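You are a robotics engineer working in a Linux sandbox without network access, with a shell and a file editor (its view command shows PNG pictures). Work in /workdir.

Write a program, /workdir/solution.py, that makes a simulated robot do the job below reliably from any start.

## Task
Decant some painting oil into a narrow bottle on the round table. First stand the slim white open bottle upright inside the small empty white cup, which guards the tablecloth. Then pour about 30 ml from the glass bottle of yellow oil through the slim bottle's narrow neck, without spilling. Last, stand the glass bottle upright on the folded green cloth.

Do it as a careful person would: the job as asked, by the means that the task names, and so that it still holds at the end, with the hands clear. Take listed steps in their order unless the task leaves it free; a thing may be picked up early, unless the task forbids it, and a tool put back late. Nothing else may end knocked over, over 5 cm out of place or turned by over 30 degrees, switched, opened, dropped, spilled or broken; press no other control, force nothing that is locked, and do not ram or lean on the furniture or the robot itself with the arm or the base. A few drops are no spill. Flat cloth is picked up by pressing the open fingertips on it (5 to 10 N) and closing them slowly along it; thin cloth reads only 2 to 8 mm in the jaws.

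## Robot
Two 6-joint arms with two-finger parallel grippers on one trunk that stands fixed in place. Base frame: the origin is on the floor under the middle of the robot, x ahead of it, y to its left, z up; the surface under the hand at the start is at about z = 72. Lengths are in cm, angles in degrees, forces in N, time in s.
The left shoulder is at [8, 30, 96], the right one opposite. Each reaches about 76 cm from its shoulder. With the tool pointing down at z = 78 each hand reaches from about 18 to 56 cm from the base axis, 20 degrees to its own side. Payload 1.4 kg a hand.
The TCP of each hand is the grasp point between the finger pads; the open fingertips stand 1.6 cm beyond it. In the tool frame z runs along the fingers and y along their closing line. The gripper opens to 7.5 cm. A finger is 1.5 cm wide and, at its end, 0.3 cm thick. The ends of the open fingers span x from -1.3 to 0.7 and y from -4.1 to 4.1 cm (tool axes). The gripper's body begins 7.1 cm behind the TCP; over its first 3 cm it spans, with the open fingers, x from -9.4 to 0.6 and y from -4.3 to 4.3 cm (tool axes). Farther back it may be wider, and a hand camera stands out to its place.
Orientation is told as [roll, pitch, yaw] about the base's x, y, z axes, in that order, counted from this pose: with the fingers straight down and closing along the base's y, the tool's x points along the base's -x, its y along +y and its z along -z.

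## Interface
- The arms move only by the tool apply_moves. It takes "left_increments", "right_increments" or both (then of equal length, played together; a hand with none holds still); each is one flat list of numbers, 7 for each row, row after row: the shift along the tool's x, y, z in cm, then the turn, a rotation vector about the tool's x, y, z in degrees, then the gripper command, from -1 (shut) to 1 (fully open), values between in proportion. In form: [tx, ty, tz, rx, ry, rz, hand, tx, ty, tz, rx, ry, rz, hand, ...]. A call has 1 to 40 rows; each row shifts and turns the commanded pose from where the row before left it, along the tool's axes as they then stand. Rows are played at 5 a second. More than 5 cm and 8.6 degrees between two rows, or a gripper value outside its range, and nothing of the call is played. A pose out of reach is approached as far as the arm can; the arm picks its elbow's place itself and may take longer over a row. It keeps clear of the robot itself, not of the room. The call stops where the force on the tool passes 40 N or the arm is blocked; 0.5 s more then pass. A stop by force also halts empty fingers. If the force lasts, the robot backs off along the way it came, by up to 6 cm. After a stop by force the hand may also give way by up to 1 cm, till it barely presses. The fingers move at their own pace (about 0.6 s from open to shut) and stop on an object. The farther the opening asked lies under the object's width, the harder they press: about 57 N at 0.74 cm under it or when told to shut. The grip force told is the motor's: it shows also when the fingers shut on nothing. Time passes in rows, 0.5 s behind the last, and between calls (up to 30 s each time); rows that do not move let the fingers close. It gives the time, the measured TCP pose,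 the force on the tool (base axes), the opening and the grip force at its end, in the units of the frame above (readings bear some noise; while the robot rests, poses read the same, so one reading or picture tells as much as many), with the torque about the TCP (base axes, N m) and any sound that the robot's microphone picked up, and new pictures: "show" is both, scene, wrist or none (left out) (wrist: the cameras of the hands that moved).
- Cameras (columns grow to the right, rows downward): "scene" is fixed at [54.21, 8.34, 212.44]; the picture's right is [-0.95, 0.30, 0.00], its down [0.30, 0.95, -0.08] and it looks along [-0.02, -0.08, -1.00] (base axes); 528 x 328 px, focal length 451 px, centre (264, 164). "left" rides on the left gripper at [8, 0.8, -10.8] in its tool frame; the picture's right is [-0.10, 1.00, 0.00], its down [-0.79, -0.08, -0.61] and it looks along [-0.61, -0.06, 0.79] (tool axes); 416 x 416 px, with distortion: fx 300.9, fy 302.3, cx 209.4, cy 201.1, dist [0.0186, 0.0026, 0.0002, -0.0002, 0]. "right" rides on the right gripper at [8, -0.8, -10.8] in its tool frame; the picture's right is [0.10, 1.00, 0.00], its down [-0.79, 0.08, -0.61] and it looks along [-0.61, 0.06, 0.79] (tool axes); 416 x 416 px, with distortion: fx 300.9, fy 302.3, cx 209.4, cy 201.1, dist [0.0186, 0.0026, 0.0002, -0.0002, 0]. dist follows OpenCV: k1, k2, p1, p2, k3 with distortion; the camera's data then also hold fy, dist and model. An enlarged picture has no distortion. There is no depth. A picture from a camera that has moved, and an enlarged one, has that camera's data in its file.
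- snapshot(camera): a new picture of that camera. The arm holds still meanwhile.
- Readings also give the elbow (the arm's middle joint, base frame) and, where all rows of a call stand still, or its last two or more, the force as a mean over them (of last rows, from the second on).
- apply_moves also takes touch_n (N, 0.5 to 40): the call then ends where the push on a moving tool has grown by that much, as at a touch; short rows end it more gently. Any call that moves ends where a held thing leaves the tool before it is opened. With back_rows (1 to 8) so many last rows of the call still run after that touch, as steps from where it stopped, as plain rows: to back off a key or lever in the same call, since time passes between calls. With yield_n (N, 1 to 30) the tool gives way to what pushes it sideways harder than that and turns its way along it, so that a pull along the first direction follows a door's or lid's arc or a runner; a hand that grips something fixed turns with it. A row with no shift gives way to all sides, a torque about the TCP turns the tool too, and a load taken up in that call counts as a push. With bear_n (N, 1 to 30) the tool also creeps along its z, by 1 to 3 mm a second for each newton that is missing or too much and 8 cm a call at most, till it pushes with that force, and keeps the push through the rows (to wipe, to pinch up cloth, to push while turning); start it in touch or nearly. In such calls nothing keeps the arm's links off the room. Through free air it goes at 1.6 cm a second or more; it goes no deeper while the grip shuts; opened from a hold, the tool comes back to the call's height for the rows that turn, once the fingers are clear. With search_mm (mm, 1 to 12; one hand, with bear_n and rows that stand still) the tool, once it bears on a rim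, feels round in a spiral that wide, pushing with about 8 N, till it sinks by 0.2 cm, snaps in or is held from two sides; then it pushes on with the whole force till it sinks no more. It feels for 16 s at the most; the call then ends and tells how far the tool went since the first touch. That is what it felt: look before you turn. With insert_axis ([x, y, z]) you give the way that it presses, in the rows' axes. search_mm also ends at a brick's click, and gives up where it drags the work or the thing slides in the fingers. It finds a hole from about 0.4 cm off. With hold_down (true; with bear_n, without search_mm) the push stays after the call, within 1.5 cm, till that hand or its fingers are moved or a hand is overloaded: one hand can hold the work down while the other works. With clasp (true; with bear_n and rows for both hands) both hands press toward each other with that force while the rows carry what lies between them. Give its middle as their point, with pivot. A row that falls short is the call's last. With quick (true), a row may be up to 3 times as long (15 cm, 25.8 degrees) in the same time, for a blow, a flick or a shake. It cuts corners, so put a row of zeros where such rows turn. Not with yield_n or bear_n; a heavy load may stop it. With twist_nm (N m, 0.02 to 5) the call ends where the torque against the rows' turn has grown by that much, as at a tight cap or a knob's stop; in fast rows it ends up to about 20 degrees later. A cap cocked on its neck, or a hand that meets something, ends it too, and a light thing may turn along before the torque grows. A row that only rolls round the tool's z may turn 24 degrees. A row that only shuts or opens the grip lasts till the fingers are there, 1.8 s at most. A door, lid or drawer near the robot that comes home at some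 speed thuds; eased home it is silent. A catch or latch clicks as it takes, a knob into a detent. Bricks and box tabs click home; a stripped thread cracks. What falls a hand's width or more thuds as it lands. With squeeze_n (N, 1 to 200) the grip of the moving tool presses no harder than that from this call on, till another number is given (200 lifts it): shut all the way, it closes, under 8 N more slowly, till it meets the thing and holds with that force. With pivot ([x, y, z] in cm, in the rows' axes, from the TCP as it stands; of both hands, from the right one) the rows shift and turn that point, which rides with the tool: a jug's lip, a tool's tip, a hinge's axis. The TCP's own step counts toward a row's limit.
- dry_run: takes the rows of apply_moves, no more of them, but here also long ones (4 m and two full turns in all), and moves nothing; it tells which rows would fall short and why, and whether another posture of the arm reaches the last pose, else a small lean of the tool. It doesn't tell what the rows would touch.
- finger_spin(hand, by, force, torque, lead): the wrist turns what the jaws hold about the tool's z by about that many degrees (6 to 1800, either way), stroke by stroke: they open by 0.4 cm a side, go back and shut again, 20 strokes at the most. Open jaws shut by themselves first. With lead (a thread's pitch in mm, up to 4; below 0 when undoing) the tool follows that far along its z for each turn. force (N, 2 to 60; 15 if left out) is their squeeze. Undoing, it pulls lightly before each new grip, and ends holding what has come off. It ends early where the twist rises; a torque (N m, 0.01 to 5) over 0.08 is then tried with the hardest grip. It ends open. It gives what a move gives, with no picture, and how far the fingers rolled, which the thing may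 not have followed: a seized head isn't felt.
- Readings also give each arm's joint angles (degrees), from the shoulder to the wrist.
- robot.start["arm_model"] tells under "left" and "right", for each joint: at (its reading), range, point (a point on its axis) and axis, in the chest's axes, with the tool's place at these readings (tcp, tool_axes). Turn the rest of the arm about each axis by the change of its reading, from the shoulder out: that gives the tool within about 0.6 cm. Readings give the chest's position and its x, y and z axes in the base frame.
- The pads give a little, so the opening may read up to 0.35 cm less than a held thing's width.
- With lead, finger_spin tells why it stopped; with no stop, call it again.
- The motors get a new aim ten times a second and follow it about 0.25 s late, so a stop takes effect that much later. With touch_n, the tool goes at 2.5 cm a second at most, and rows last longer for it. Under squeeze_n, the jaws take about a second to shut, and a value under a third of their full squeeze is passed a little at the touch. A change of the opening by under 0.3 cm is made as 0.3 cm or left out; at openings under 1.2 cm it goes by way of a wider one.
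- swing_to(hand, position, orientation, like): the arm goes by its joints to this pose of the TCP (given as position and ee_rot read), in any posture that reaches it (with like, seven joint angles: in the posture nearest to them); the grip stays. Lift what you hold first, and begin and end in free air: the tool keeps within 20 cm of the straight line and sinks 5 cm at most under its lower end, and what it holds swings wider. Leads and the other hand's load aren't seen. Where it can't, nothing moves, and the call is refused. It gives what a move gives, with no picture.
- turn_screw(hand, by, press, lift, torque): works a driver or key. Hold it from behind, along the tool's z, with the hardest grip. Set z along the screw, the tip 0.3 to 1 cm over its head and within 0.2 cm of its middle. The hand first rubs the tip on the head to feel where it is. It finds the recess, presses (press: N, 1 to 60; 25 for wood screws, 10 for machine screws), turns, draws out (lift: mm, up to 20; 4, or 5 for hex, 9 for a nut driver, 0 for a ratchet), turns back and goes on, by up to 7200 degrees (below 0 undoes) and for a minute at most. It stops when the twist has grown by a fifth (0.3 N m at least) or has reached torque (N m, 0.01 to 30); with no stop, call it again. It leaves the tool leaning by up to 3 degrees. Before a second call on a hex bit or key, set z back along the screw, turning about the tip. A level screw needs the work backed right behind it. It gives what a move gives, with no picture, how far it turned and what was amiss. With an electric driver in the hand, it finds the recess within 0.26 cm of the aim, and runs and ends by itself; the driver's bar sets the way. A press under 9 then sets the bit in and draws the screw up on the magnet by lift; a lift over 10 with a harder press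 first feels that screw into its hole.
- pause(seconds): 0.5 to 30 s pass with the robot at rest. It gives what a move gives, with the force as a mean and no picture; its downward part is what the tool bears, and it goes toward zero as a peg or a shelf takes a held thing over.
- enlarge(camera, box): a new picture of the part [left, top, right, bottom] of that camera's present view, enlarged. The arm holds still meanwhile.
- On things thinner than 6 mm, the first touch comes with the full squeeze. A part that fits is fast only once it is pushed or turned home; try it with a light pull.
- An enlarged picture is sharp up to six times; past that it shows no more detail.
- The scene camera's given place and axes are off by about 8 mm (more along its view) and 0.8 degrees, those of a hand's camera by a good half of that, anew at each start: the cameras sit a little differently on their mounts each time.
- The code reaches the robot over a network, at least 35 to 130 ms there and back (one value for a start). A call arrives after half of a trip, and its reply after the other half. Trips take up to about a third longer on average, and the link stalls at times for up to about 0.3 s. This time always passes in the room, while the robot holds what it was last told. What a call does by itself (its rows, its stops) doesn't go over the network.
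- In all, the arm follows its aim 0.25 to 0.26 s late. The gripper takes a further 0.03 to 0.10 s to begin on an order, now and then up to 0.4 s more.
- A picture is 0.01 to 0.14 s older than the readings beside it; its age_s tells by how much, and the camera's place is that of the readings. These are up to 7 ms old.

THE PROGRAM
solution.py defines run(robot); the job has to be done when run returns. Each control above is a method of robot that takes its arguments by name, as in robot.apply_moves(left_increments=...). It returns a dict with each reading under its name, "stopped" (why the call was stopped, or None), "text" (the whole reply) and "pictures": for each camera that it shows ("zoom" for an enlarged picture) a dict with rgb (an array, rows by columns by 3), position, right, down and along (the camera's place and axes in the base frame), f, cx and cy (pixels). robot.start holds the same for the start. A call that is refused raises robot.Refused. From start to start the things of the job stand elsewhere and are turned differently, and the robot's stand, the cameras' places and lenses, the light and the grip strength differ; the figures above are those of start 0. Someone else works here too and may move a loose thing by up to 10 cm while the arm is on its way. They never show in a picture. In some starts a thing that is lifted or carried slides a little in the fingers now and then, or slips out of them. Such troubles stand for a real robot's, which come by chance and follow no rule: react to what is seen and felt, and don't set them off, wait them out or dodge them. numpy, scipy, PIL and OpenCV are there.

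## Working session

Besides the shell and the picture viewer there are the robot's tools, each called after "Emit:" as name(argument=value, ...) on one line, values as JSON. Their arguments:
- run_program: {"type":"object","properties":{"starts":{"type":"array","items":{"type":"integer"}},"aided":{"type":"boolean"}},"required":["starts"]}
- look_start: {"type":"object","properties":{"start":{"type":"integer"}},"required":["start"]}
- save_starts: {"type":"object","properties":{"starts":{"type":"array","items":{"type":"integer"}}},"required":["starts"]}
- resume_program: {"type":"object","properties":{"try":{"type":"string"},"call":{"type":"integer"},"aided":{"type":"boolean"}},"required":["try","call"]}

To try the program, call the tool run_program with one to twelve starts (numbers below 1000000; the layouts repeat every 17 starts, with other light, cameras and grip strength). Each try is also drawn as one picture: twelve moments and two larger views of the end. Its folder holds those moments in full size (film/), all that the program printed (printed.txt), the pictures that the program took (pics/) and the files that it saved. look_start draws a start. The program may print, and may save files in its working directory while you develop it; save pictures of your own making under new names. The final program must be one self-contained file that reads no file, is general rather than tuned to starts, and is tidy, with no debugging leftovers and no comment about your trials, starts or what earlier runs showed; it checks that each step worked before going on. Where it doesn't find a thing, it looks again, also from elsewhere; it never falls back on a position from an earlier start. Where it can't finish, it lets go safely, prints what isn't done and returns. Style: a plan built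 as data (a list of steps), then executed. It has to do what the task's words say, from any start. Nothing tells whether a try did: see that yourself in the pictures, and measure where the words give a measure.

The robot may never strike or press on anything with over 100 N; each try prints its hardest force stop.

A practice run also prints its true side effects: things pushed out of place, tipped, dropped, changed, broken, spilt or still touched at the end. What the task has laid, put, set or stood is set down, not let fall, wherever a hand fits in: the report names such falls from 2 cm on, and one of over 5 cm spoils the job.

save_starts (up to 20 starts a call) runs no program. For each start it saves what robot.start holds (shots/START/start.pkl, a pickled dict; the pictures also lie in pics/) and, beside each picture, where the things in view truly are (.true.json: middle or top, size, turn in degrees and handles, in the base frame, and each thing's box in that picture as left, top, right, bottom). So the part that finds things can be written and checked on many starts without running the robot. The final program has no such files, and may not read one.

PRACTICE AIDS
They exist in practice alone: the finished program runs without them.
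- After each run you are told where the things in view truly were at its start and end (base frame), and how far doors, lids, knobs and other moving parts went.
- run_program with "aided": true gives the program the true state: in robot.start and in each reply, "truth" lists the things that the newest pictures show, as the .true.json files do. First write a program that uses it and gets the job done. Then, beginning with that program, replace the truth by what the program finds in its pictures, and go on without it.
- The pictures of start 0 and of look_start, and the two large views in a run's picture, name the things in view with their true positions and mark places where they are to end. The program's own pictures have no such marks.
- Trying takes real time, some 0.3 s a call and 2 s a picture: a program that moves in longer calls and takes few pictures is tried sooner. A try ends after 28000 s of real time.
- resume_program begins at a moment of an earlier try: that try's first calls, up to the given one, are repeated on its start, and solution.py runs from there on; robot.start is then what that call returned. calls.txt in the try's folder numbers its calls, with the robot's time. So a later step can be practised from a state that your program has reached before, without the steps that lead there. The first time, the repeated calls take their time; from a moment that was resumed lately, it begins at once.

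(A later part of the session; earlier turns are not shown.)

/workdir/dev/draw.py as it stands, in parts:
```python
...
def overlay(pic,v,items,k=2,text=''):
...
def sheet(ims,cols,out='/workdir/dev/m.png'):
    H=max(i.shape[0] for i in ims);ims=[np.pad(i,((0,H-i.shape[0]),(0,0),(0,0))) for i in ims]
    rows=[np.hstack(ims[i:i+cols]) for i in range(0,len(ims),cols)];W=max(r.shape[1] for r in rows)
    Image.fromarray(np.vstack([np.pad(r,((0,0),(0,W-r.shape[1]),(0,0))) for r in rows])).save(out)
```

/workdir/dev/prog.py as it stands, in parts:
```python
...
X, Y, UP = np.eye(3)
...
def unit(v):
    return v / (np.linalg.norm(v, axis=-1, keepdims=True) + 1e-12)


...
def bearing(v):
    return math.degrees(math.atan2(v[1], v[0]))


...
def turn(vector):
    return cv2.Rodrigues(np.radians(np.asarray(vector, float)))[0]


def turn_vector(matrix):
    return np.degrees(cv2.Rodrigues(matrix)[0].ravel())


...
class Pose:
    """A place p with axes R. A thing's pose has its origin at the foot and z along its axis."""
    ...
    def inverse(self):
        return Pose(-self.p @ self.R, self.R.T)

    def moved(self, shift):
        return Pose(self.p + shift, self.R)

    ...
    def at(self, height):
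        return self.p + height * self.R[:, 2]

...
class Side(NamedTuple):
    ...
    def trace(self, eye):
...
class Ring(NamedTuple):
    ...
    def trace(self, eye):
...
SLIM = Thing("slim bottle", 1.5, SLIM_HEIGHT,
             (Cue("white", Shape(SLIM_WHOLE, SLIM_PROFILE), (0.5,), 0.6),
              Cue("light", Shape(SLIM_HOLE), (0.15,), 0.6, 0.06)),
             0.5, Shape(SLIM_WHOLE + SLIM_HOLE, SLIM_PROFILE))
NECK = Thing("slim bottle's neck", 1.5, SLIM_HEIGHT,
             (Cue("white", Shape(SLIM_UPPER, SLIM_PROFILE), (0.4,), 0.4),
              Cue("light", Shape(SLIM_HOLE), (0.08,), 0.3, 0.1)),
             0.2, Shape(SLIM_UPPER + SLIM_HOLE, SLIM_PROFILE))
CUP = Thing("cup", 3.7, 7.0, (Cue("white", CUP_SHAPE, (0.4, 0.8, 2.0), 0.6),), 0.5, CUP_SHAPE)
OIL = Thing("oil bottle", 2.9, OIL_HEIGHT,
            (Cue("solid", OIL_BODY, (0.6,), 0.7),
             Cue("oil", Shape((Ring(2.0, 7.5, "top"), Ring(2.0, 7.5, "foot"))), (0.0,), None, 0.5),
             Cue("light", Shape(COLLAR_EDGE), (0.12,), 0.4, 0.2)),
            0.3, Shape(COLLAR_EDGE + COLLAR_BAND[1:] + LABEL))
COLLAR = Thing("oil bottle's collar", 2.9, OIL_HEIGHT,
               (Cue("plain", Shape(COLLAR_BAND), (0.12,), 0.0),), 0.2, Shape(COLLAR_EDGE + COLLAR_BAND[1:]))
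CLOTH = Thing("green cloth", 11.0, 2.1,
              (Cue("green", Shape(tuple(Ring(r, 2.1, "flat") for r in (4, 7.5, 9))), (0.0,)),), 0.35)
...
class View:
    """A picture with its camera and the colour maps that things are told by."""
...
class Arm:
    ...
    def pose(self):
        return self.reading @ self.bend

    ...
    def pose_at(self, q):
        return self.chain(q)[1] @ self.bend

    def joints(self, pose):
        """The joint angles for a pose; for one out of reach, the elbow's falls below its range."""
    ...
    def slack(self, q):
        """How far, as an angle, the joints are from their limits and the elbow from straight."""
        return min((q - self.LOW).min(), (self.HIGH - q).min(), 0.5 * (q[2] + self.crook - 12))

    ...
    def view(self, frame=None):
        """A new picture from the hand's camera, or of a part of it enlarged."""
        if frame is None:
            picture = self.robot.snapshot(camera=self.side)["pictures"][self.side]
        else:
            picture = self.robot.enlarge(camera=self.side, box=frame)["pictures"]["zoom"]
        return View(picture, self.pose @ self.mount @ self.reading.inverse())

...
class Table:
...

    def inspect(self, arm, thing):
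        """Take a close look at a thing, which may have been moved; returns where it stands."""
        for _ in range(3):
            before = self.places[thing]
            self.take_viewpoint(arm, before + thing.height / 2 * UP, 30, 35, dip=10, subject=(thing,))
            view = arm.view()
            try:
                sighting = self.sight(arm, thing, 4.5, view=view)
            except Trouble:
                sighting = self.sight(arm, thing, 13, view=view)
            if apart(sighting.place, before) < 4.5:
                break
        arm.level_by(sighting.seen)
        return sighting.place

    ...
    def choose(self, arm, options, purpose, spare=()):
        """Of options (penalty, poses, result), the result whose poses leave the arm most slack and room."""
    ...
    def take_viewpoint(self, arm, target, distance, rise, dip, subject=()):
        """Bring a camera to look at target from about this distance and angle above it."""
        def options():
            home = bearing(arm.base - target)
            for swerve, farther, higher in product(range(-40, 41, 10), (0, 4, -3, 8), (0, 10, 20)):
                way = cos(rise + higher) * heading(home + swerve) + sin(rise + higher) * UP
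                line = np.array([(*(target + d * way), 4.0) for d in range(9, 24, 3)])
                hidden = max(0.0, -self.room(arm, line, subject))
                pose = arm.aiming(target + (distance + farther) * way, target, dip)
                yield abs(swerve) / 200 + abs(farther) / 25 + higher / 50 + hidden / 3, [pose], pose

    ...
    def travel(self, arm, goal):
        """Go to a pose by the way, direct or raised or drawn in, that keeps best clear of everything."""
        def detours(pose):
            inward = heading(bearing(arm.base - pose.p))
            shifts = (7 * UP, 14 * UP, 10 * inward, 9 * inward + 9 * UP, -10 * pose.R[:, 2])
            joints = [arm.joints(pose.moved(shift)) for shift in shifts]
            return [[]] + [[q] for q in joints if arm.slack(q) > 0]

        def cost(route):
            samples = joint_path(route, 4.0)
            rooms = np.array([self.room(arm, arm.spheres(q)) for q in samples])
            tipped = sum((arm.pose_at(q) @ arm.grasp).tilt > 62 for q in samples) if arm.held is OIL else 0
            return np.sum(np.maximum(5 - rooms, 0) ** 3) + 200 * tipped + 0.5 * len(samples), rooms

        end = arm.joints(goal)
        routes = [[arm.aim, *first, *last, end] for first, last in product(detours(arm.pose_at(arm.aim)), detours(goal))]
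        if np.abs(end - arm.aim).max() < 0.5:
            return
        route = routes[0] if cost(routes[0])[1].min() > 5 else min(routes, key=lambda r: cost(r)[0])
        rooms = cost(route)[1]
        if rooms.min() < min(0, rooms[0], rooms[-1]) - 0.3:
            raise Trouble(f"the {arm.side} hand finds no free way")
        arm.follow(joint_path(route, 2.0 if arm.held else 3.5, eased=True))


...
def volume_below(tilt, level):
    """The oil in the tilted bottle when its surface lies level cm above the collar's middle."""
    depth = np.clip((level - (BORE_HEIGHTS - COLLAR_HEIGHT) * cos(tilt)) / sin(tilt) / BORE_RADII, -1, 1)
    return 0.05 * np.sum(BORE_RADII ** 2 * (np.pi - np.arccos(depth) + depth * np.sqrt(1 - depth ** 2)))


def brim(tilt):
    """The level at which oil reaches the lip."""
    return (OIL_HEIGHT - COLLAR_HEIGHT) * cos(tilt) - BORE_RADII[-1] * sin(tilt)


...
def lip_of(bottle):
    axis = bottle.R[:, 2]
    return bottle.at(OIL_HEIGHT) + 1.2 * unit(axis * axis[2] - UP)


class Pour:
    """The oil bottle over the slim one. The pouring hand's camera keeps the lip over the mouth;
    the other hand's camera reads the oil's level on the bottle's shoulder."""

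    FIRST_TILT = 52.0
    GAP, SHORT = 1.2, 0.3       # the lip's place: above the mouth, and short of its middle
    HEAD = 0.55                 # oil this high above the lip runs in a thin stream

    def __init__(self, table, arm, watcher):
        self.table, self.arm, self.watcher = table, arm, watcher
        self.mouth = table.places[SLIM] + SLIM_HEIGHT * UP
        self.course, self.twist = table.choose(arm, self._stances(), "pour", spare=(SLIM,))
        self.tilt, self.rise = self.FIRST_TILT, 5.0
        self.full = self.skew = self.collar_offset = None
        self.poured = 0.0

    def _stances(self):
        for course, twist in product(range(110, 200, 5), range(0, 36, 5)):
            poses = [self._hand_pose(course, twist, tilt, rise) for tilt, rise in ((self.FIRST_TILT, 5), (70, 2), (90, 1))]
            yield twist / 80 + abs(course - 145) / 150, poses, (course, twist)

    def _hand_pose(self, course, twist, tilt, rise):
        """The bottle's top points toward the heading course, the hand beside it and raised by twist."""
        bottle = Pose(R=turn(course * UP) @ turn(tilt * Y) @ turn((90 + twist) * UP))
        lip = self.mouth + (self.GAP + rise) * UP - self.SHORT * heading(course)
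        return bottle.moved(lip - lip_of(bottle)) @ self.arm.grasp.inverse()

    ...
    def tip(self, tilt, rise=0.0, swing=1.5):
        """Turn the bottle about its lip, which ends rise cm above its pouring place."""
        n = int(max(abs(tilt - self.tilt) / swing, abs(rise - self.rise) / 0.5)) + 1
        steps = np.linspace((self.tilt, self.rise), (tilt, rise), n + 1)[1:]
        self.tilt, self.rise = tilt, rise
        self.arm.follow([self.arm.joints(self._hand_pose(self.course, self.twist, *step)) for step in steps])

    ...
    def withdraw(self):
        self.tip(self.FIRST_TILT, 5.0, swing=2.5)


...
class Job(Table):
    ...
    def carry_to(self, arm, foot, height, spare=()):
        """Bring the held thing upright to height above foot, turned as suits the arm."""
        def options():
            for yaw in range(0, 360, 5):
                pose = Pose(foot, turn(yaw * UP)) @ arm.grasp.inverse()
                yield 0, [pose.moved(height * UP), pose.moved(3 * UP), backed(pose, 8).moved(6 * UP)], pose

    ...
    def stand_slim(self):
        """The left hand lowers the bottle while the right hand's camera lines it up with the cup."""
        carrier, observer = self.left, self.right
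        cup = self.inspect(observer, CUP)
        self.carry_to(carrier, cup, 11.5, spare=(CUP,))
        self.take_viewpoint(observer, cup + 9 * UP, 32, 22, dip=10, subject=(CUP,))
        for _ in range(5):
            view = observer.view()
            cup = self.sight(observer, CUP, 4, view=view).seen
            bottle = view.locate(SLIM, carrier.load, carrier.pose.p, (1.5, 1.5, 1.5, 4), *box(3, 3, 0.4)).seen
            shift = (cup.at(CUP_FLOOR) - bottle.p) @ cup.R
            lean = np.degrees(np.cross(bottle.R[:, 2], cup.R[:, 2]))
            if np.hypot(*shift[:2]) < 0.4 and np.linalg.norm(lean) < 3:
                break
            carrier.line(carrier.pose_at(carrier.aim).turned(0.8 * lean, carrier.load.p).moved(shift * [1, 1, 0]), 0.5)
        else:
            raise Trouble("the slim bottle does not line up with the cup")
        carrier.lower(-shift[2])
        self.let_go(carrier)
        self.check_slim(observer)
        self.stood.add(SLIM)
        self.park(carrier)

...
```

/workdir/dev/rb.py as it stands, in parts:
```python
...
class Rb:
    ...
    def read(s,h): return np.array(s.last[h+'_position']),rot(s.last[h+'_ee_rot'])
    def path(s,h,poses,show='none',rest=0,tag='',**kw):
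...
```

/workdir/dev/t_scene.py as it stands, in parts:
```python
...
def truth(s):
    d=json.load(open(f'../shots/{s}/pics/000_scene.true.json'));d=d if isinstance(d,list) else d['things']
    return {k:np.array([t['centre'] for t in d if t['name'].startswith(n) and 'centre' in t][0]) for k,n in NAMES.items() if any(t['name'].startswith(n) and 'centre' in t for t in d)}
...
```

```bash
cd /workdir/dev; python - <<'EOF'
s=open('parts/e_table.py').read()
s=s.replace('''product(range(-40, 41, 10), (0, 4, -3, 8), (0, 10, 20))''','''product(range(-40, 41, 10), (0, 4, -3, 8, 14), (0, 10, 20, -7))''')
s=s.replace("higher / 50","abs(higher) / 40")
s=s.replace('''    def inspect(self, arm, thing):''','''    def inspect(self, arm, thing, rise=35):''')
s=s.replace('''before + thing.height / 2 * UP, 30, 35, dip=10''','''before + 8 * UP, 31, rise, dip=10''')
s=s.replace('''(arm.pose_at(q) @ arm.grasp).tilt > 62 for q in samples) if arm.held is OIL else 0''','''(arm.pose_at(q) @ arm.grasp).tilt > steepest for q in samples) if arm.held else 0''')
s=s.replace('''        end = arm.joints(goal)
''','''        end = arm.joints(goal)
        steepest = arm.held and max(45, arm.load.tilt, (goal @ arm.grasp).tilt) + 2
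''')
s=s.replace("route = routes[0] if cost(routes[0])[1].min() > 5 else","route = routes[0] if cost(routes[0])[0] < 30 else")
open('parts/e_table.py','w').write(s)
s=open('parts/g_job.py').read()
s=s.replace("yield 0, [pose.moved(height * UP)","yield np.abs(arm.joints(pose) - arm.aim).max() / 150, [pose.moved(height * UP)")
s=s.replace('''        cup = self.inspect(observer, CUP)
        self.carry_to(carrier, cup, 11.5, spare=(CUP,))
        self.take_viewpoint(observer, cup + 9 * UP, 32, 22, dip=10, subject=(CUP,))
''','''        self.carry_to(carrier, self.inspect(observer, CUP, rise=23), 11.5, spare=(CUP,))
''')
open('parts/g_job.py','w').write(s)
s=open('parts/f_pour.py').read()
s=s.replace("    FIRST_TILT = 52.0\n","")
s=s.replace('''        self.course, self.twist = table.choose(arm, self._stances(), "pour", spare=(SLIM,))
        self.tilt, self.rise = self.FIRST_TILT, 5.0
''','''        self.course, self.twist, self.first_tilt = table.choose(arm, self._stances(), "pour", spare=(SLIM,))
        self.tilt, self.rise = self.first_tilt, 4.5
''')
s=s.replace('''        for course, twist in product(range(110, 200, 5), range(0, 36, 5)):
            poses = [self._hand_pose(course, twist, tilt, rise) for tilt, rise in ((self.FIRST_TILT, 5), (70, 2), (90, 1))]
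            yield twist / 80 + abs(course - 145) / 150, poses, (course, twist)''','''        for course, twist, first in product(range(110, 200, 5), range(-5, 36, 5), (52, 58, 64)):
            poses = [self._hand_pose(course, twist, tilt, rise) for tilt, rise in ((first, 4.5), (70, 2), (90, 1))]
            yield abs(twist - 5) / 80 + abs(course - 150) / 150 + (first - 52) / 40, poses, (course, twist, first)''')
s=s.replace("self.tip(self.FIRST_TILT, 5.0","self.tip(self.first_tilt, 4.5")
open('parts/f_pour.py','w').write(s)
EOF
./build.sh; (python sim.py 0 1 2 3 4 5 6 7 8 > /tmp/a.txt 2>&1 &  python sim.py 9 10 11 12 13 14 15 16 > /tmp/b.txt 2>&1; wait; cat /tmp/a.txt /tmp/b.txt)
cat > harness.py <<'EOF'
"""Runs prog.run with logging: trace.txt (text), trace.pkl (pictures and arguments), ov/*.png (overlays)."""
import pickle,os,sys,time,traceback
import prog
from prog import *
from draw import overlay
np.set_printoptions(suppress=True,linewidth=220,precision=2)
NAMES={SLIM:'empty var',CUP:'mixing',OIL:'linseed',CLOTH:'folded',NECK:'empty var',COLLAR:'linseed'}
class Proxy:
    Refused=None
    def __init__(s,r):
        s.r=r;s.start=r.start;s.Refused=r.Refused;s.truth={};s.n=0;s.clock=0;s.note(r.start)
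    def note(s,rep):
        s.clock=rep.get('clock',s.clock)
        for t in rep.get('truth') or []:
            if 'centre' in t: s.truth[t['name']]=t
    def T(s,th):
        t=[t for k,t in s.truth.items() if k.startswith(NAMES[th])];return t[0] if t else None
    def __getattr__(s,k):
        f=getattr(s.r,k)
        def g(**kw):
            rep=f(**kw);s.n+=1;s.note(rep)
            extra=[l for l in rep['text'].split('\n') if any(w in l for w in('reach','stopped','sound','heard','thud'))]
            if extra: log('   TEXT',*extra)
            return rep
        return g
LOG=[];REC=[];P=None
def log(*a): LOG.append('%d t%.0f '%(P.n,P.clock)+' '.join(('%.2f'%x if isinstance(x,float) else str(x)) for x in a))
def wrap(cls,name):
    def deco(f):
        old=getattr(cls,name);setattr(cls,name,lambda *a,**k:f(old,*a,**k))
    return deco
DONE=False
def install():
    @wrap(View,'__init__')
    def _(old,s,picture,correction=Pose()):
        old(s,picture,correction);s.pic=picture;s.corr=correction;s.n=P.n;s.marks=[];REC.append(dict(n=P.n,pic=picture,corr=(correction.p,correction.R),marks=s.marks,truth=dict(P.truth)))
    @wrap(View,'fit')
    def _(old,s,*a,**k):
        s.lastfit=old(s,*a,**k);return s.lastfit
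    @wrap(View,'match')
    def _(old,s,*a,**k):
        r=old(s,*a,**k);s.lastscore=r.max();return r
    @wrap(View,'locate')
    def _(old,s,thing,expected,pivot,spread,*axes):
        try: return old(s,thing,expected,pivot,spread,*axes)
        finally:
            f=s.lastfit;key=[k for k,v in vars(prog).items() if v is thing][0]
            s.marks.append(dict(thing=key,expected=(expected.p,expected.R),pivot=pivot,spread=spread,axes=axes,seen=(f.seen.p,f.seen.R),q=f.quality,score=s.lastscore))
            t=P.T(thing);tr=''
            if t and thing in(SLIM,CUP,OIL): tr='true-place %s'%(np.array([*t['centre'][:2],t['foot_top_z'][0]])-f.place)
            log('  see',key,'sc',float(s.lastscore),'q',float(f.quality),'d',f.place-expected.p,'lean',turn_vector(f.seen.R@expected.R.T).round(1),tr)
    @wrap(Arm,'follow')
    def _(old,s,path,learn=True):
        try: return old(s,path,learn)
        finally: log(s.side[0],len(path),'at',s.pose.p.round(1),'err',s.pose.p-s.pose_at(path[-1]).p,'dq',(s.joints(s.pose)-path[-1]).round(1),'sl %.0f'%s.slack(path[-1]),'op',s.opening)
    @wrap(Arm,'close_on')
    def _(old,s,*a):
        try: return old(s,*a)
        finally: log('GRIP',s.opening,s.grasp and s.grasp.inverse().p,'bend',turn_vector(s.bend.R))
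    @wrap(Table,'find')
    def _(old,s,*ts):
        old(s,*ts);log('found',*[(t.name,s.places[t][:2]) for t in ts])
    @wrap(Pour,'aim')
    def _(old,s,*a):
        r=old(s,*a);B=s.arm.load;F=turn(s.course*UP);t,m=P.T(OIL),P.T(SLIM);tr=''
        if t and m:
            Bt=Pose(R=turn(bearing(B.R[:,2])*UP)@turn(t['tilt']*Y));Bt=Bt.moved(np.array(t['centre'])-Bt.at(7.15));tr='true %s tilt %s'%((lip_of(Bt)-m['centre']-7.5*UP)@F,t['tilt'])
        log('AIM gap',(lip_of(B)-s.mouth)@F,'tilt %.1f'%B.tilt,'mouth',s.mouth,tr);return r
    oldl=prog.oil_level
    def lvl(view,b):
        r=oldl(view,b);view.marks.append(dict(level=r,bottle=(b.p,b.R)));return r
    prog.oil_level=lvl
    @wrap(Pour,'gauge')
    def _(old,s):
        r=old(s);log('GAUGE tilt %.1f level %.2f head %.2f V0skew %.1f'%(r[0],r[1],r[1]-brim(r[0]+(s.skew or 0)),volume_below(*r)),'off',s.collar_offset,'full/skew',s.full,s.skew,'poured %.1f'%(s.full-volume_below(r[0]+s.skew,r[1])) if s.full else '');return r
    @wrap(Pour,'approach')
    def _(old,s):
        log('STANCE',s.course,s.twist,s.first_tilt,'watch',s.watcher.pose@s.watcher.lens-s.table.places[SLIM]-15*UP);return old(s)
    prog.print=lambda *a:(log('##',*a),print(*a))
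def run(robot):
    global P,DONE
    P=Proxy(robot);LOG.clear();REC.clear()
    if not DONE: install();DONE=True
    try: prog.run(P)
    except Exception: log(traceback.format_exc());print(traceback.format_exc()[-300:])
    finally:
        open('trace.txt','w').write('\n'.join(LOG)+'\n');pickle.dump(REC,open('trace.pkl','wb'))
EOF
cat > show.py <<'EOF'
"""show.py RUN cols scale n n n | n:m:step  -> overlays of the pictures taken at those calls"""
import pickle,glob,sys
import prog
from draw import *
def load(run): return pickle.load(open(glob.glob(f'/workdir/runs/{run}*/trace.pkl')[0],'rb'))
def draw(r,k=1):
    v=View(r['pic'],Pose(*r['corr']));it=[];tx=str(r['n'])
    for m,col in zip(r['marks'],[(255,0,0),(0,255,0),(0,0,255),(255,0,255)]*3):
        if 'thing' in m: it.append((getattr(prog,m['thing']).shape,Pose(*m['seen']),col));tx+=' %.2f/%.2f'%(m['score'],m['q'])
        else:
            c=Pose(*m['bottle']);a=c.R[:,2];side=unit(np.cross(UP,a));side*=np.sign(side@(v.eye-c.p));o=c.at(12.1)+m['level']*UP;u=unit(a*[1,1,0])
            it.append((np.array([o-d*u+w*side for d,w in((4.2,2.7),(3.6,2.7),(2.5,2.5),(1.6,2.1))]),Pose(),(0,255,255)));tx+=' L%.2f'%m['level']
    return overlay(r['pic'],v,it,k,tx)
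if __name__=='__main__':
    R=load(sys.argv[1]);sel=[]
    for a in sys.argv[4:]:
        if ':' in a:
            b=[int(x) for x in a.split(':')];sel+=[r for r in R if b[0]<=r['n']<=b[1]][::b[2] if len(b)>2 else 1]
        else: sel+=[r for r in R if r['n']==int(a)]
    sheet([draw(r,float(sys.argv[3])*(416/528 if r['pic']['rgb'].shape[1]==528 else 1)) for r in sel],int(sys.argv[2]))
EOF
cat > ../solution.py <<'EOF'
import sys
sys.path.insert(0,'/workdir/dev')
from harness import run
EOF
```

```text
0 6s 386r slim yaw -11 el -40 sl 20 | put yaw -55 sl 29 | oil  yaw 107 el -42 sl 11 | pour 160 tw 10 sl 22 watch 50 d 28 sl 28 | put yaw 85 sl 13 {'red brush po': (2.8, 'pick_slim', 'l')}
1 7s 369r slim yaw -6 el -45 sl 32 | put yaw -40 sl 36 | oil  yaw 101 el -42 sl 14 | pour 165 tw 10 sl 20 watch 50 d 28 sl 37 | put yaw 85 sl 20 {'white bottle': (2.5, 'pick_oil', 'r'), 'water tub': (2.2, 'stand_oil', 'r')}
2 8s 406r slim yaw -17 el -40 sl 23 | put yaw -70 sl 26 | oil  yaw 92 el -42 sl 15 | pour 170 tw 5 sl 31 watch 50 d 28 sl 45 | put yaw 75 sl 9 {}
3 5s 395r slim yaw -16 el -30 sl 18 | put yaw -60 sl 32 | oil  yaw 80 el -42 sl 1 | pour 170 tw 5 sl 26 watch 50 d 28 sl 40 | put yaw 70 sl 14 {'slack': (0.6, 'pick_oil', 'r'), 'water tub': (2.7, 'stand_oil', 'r')}
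4 7s 432r slim yaw -15 el -25 sl 18 | put yaw -45 sl 25 | oil  yaw 89 el -42 sl 24 | pour 150 tw 15 sl 24 watch 45 d 28 sl 12 | put yaw 75 sl 15 {'water tub': (2.3, 'clear_hands', 'r')}
5 6s 374r slim yaw -12 el -35 sl 23 | put yaw -40 sl 28 | oil  yaw 83 el -42 sl 6 | pour 150 tw 15 sl 22 watch 45 d 28 sl 18 | put yaw 85 sl 34 {'slack': (3.6, 'pick_oil', 'r')}
6 6s 377r slim yaw -16 el -40 sl 20 | put yaw -60 sl 28 | oil  yaw 104 el -42 sl 14 | pour 170 tw 5 sl 25 watch 50 d 28 sl 41 | put yaw 80 sl 15 {}
7 7s 423r slim yaw -14 el -30 sl 20 | put yaw -50 sl 29 | oil  yaw 104 el -42 sl 15 | pour 150 tw 15 sl 20 watch 45 d 28 sl 17 | put yaw 85 sl 37 {'water tub': (-0.5, 'stand_oil', 'r')}
8 8s 434r slim yaw -49 el -25 sl 17 | put yaw -75 sl 28 | oil  yaw 101 el -42 sl 16 | pour 175 tw 5 sl 19 watch 50 d 28 sl 44 | put yaw 85 sl 32 {'water tub': (-1.4, 'stand_oil', 'r')}
9 5s 400r slim yaw -27 el -40 sl 34 | put yaw -20 sl 16 | oil  yaw 89 el -42 sl 10 | pour 150 tw 5 sl 14 watch 40 d 28 sl 12 | put yaw 65 sl 8 {'slack': (1.4, 'pick_oil', 'r'), 'water tub': (2.1, 'stand_oil', 'r')}
10 5s 373r slim yaw -22 el -40 sl 22 | put yaw 20 sl 30 | oil  yaw 104 el -42 sl 15 | pour 150 tw 5 sl 12 watch 45 d 28 sl 14 | put yaw 70 sl 6 {'slack': (3.0, 'pour', 'r'), 'water tub': (1.5, 'stand_oil', 'r')}
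11 9s 425r slim yaw -28 el -25 sl 20 | put yaw -65 sl 33 | oil  yaw 92 el -42 sl 16 | pour 170 tw 5 sl 25 watch 50 d 28 sl 41 | put yaw 70 sl 7 {}
12 8s 386r slim yaw -68 el -45 sl 34 | put yaw -65 sl 30 | oil  yaw 104 el -42 sl 15 | pour 170 tw 10 sl 23 watch 50 d 28 sl 43 | put yaw 90 sl 30 {}
13 6s 400r slim yaw -54 el -30 sl 19 | put yaw -85 sl 30 | oil  yaw 86 el -42 sl 5 | pour 170 tw 5 sl 28 watch 50 d 28 sl 49 | put yaw 70 sl 12 {'slack': (2.6, 'pick_oil', 'r')}
14 7s 403r slim yaw -29 el -30 sl 21 | put yaw -65 sl 31 | oil  yaw 98 el -42 sl 16 | pour 165 tw 10 sl 26 watch 50 d 28 sl 37 | put yaw 80 sl 14 {}
15 6s 363r slim yaw -14 el -45 sl 21 | put yaw -45 sl 21 | oil  yaw 98 el -42 sl 13 | pour 155 tw 15 sl 24 watch 50 d 28 sl 22 | put yaw 80 sl 16 {}
16 10s 408r slim yaw -14 el -45 sl 25 | put yaw -5 sl 22 | oil  yaw 101 el -42 sl 12 | pour 145 tw 5 sl 10 watch 35 d 30 sl 17 | put yaw 80 sl 16 {'slack': (0.7, 'pour', 'r'), 'water tub': (2.6, 'clear_hands', 'r')}
```

Emit:
run_program(starts=[15], aided=true)

```text
start 15: the program ran to its end; ended at 17 s after 9 calls; force stops 0; side effects: none; picture: runs/013_start15/film.png
truly, at the start (base frame, cm): empty varnish bottle middle [65.5, 15.2, 79.5], turned -127.0 degrees; mixing cup top [61.4, 6.1, 72.4], turned 122.0 degrees; linseed oil bottle middle [49.5, 0.4, 79.1], turned 160.0 degrees; folded cleaning cloth middle [58.4, -16.3, 73.0], turned 169.0 degrees; water tub middle [53.9, -44.8, 78.2], turned -153.0 degrees; white bottle cap middle [37.5, -2.1, 73.1], turned -135.0 degrees; paint tube middle [68.8, -34.4, 72.7], turned 130.0 degrees; mixing cup middle [61.4, 6.1, 75.5], turned 122.0 degrees; paint tube middle [70.3, -36.1, 72.7], turned 130.0 degrees; tube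 cap middle [72.4, -31.4, 73.1], turned 130.0 degrees; paint tube middle [71.9, -37.9, 72.7], turned 130.0 degrees; narrow white paintbrush middle [76.3, 25.2, 79.2], turned -157.0 degrees; paint tube middle [73.2, -39.8, 72.7], turned 130.0 degrees; red brush pot middle [77.3, 26.7, 77.0], turned -135.0 degrees; wide orange flat paintbrush middle [79.6, 32.3, 83.9], turned -107.0 degrees; paint tube middle [75.0, -41.4, 72.7], turned 130.0 degrees
truly, at the end (base frame, cm): empty varnish bottle middle [65.5, 15.2, 79.5], turned -127.0 degrees; mixing cup top [61.4, 6.1, 72.4], turned 122.0 degrees; linseed oil bottle middle [49.5, 0.4, 79.1], turned 160.0 degrees; folded cleaning cloth middle [58.4, -16.3, 73.0], turned 169.0 degrees; mixing cup middle [61.4, 6.1, 75.5], turned 122.0 degrees; narrow white paintbrush middle [76.3, 25.2, 79.2], turned -157.0 degrees; orange bottle cap middle [69.3, 1.4, 73.2], turned -135.0 degrees; wide white paintbrush middle [79.3, 25.3, 79.3], turned -138.0 degrees; black round paintbrush middle [81.2, 22.6, 84.4], turned -153.0 degrees; red brush pot middle [77.3, 26.7, 77.0], turned -135.0 degrees; fine round paintbrush middle [81.4, 23.7, 83.2], turned -130.0 degrees; brown round paintbrush middle [81.8, 24.1, 82.8], turned -130.0 degrees; capped round paintbrush middle [82.5, 24.1, 85.7], turned -147.0 degrees; orange round paintbrush middle [82.7, 26.2, 84.0], turned -142.0 degrees; dark putty eraser middle [83.1, 11.3, 72.9]; medium flat paintbrush middle [81.3, 29.1, 82.1], turned -99.0 degrees
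find the things
pick up the slim bottle
5, in _
    try: return old(s,thing,expected,pivot,spread,*axes)
                ~~~^^^^^^^^^^^^^^^^^^^^^^^^^^^^^^^^^^^^^
  File "/workdir/dev/prog.py", line 347, in locate
    raise Trouble(f"the {thing.name} is not where it was expected")
prog.Trouble: the slim bottle is not where it was expected
```

```bash
cd /workdir/dev; grep -v '^ *\(File\|~\|\^\)' ../runs/013*/trace.txt | head -20; python show.py 013 3 1.3 2:20
```

```text
0 t0 ## find the things
1 t0 found ('oil bottle', array([49.,  1.])) ('cup', array([60.5,  6.5])) ('slim bottle', array([65., 16.])) ('green cloth', array([ 57.5, -16. ]))
1 t0 ## pick up the slim bottle
2 t9 l 8 at [50.5 18.8 91.6] err [-0.14  0.09 -0.28] dq [ 0.1  0.   0.5 -0.3 -0.   0. ] sl 30 op 7.51
3 t9   see SLIM sc 0.87 q 0.96 d [-0.8  -0.65 -0.04] lean [ 1.7 -2.6 -0. ] true-place [ 1.3  -0.15  0.04]
4 t13 l 12 at [57.4 17.1 89.6] err [0.06 0.02 0.07] dq [ 0.   0.1 -0.4  0.4  0.   0.1] sl 36 op 7.51
5 t13   see SLIM sc 0.88 q 0.81 d [ 0.47 -0.14 -0.25] lean [ 0.1  0.9 -0. ] true-place [ 0.83 -0.01  0.29]
6 t15 l 5 at [61.4 16.  86.2] err [ 0.12 -0.12  0.4 ] dq [-0.1 -0.3 -0.1 -0.1  0.  -0. ] sl 30 op 7.51
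7 t15   see SLIM sc 0.80 q 0.76 d [ 0.28 -0.16  0.28] lean [-0.1  0.2 -0. ] true-place [0.55 0.15 0.01]
8 t17 l 5 at [65.  15.  82.8] err [ 0.   -0.02  0.29] dq [ 0.  -0.3  0.1  0.1 -0.1 -0.1] sl 23 op 7.51
9 t17   see SLIM sc 0.63 q 0.40 d [-0.37  0.27 -0.81] lean [-0.  0. -0.] true-place [ 0.92 -0.11  0.82]
9 t17 Traceback (most recent call last):
    try: prog.run(P)
    step.act(job)
    self.pick(self.left, SLIM, lambda foot: front_grasps(self.left, foot, 10.5), 11.0, 20, 0.02)
    sighting = self.sight(arm, thing, half, lean)
    sighting = view.locate(thing, expected, arm.pose.p, (half, half, 0.8, lean), *box(half, min(half, 2.5), step))
    old=getattr(cls,name);setattr(cls,name,lambda *a,**k:f(old,*a,**k))
    try: return old(s,thing,expected,pivot,spread,*axes)
    raise Trouble(f"the {thing.name} is not where it was expected")
```

View /workdir/dev/m.png

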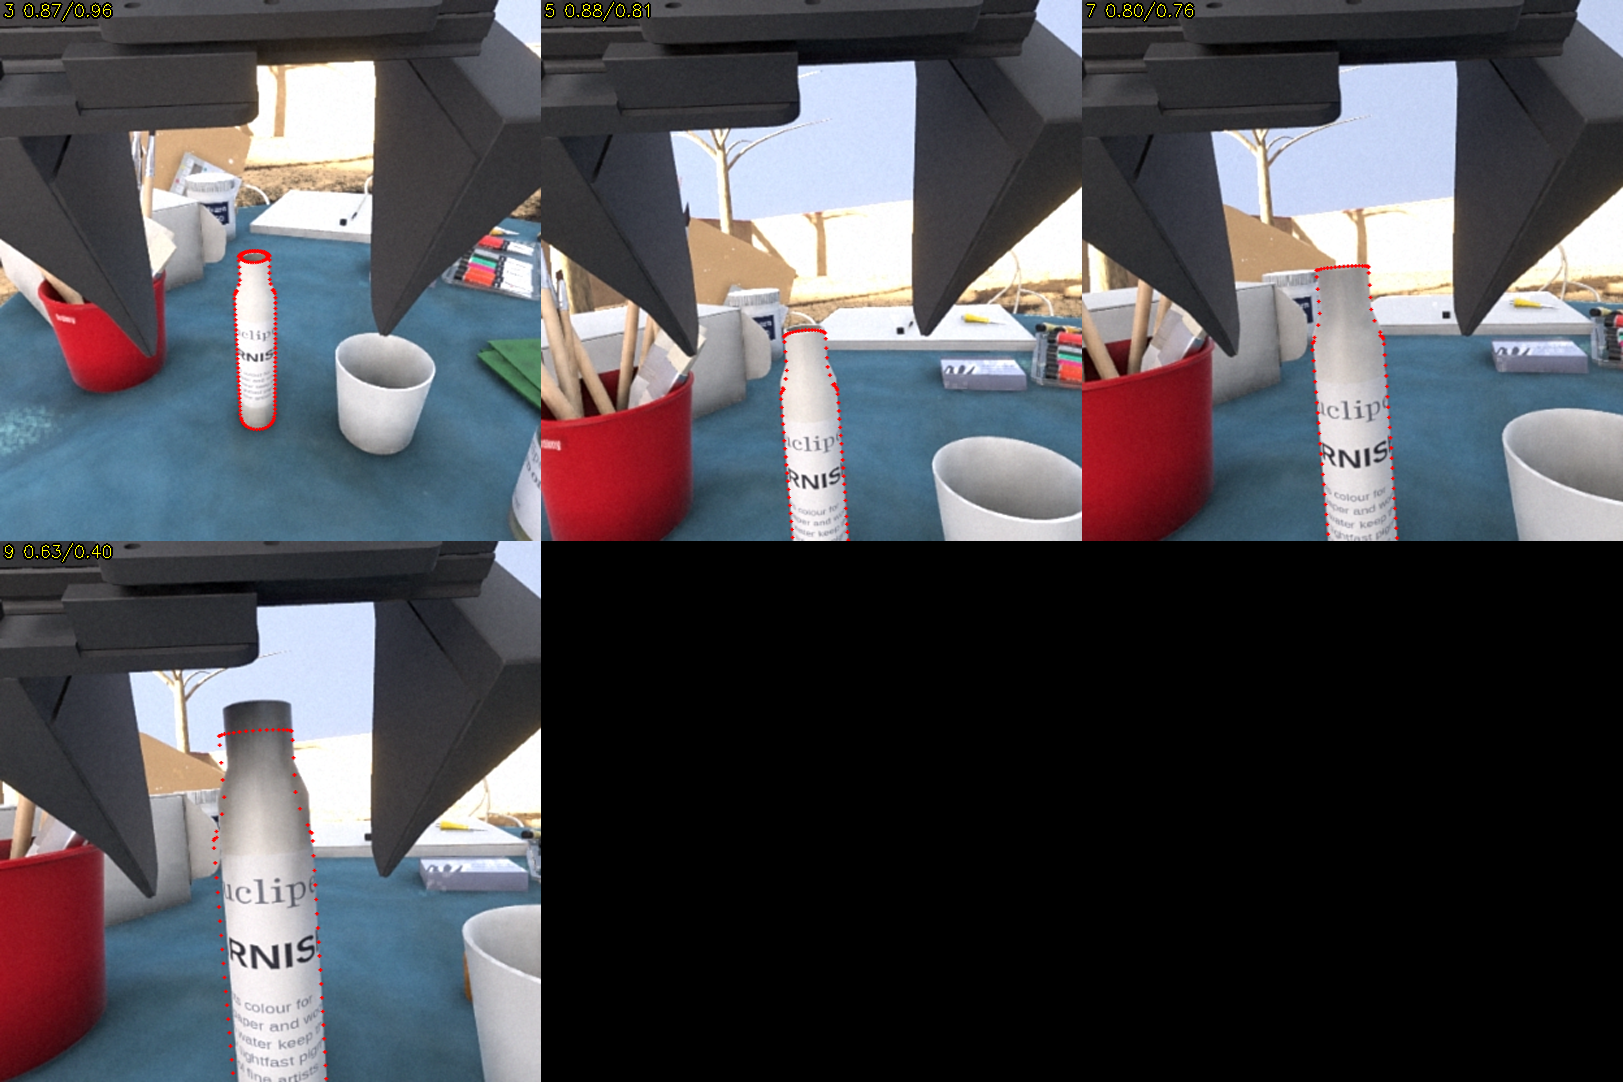

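```bash
cd /workdir; ls; ls dev dev/parts; wc -l dev/parts/*.py; cat dev/build.sh; cat solution.py
```

```text
dev
pics
runs
shots
solution.py
start0
dev:
__pycache__
build.sh
draw.py
e1.py
e2.py
e3.py
e4.py
e5.py
e6.py
fr.py
grid.py
harness.py
kin.py
m.png
m1.png
mont.py
ov0.png
ov1.png
ov2.png
overview.py
parts
prog.py
rb.py
rect.py
scan.py
show.py
sim.py
t_arm.py
t_col.py
t_crop.py
t_fing.py
t_pour.py
t_scene.py
vol.py

dev/parts:
a_geometry.py
b_things.py
c_vision.py
d_arm.py
e_table.py
f_pour.py
g_job.py
  108 dev/parts/a_geometry.py
  152 dev/parts/b_things.py
  144 dev/parts/c_vision.py
  198 dev/parts/d_arm.py
  155 dev/parts/e_table.py
  180 dev/parts/f_pour.py
  159 dev/parts/g_job.py
 1096 total
#!/bin/bash
cd /workdir/dev; cat parts/*.py > prog.py
import sys
sys.path.insert(0,'/workdir/dev')
from harness import run
```

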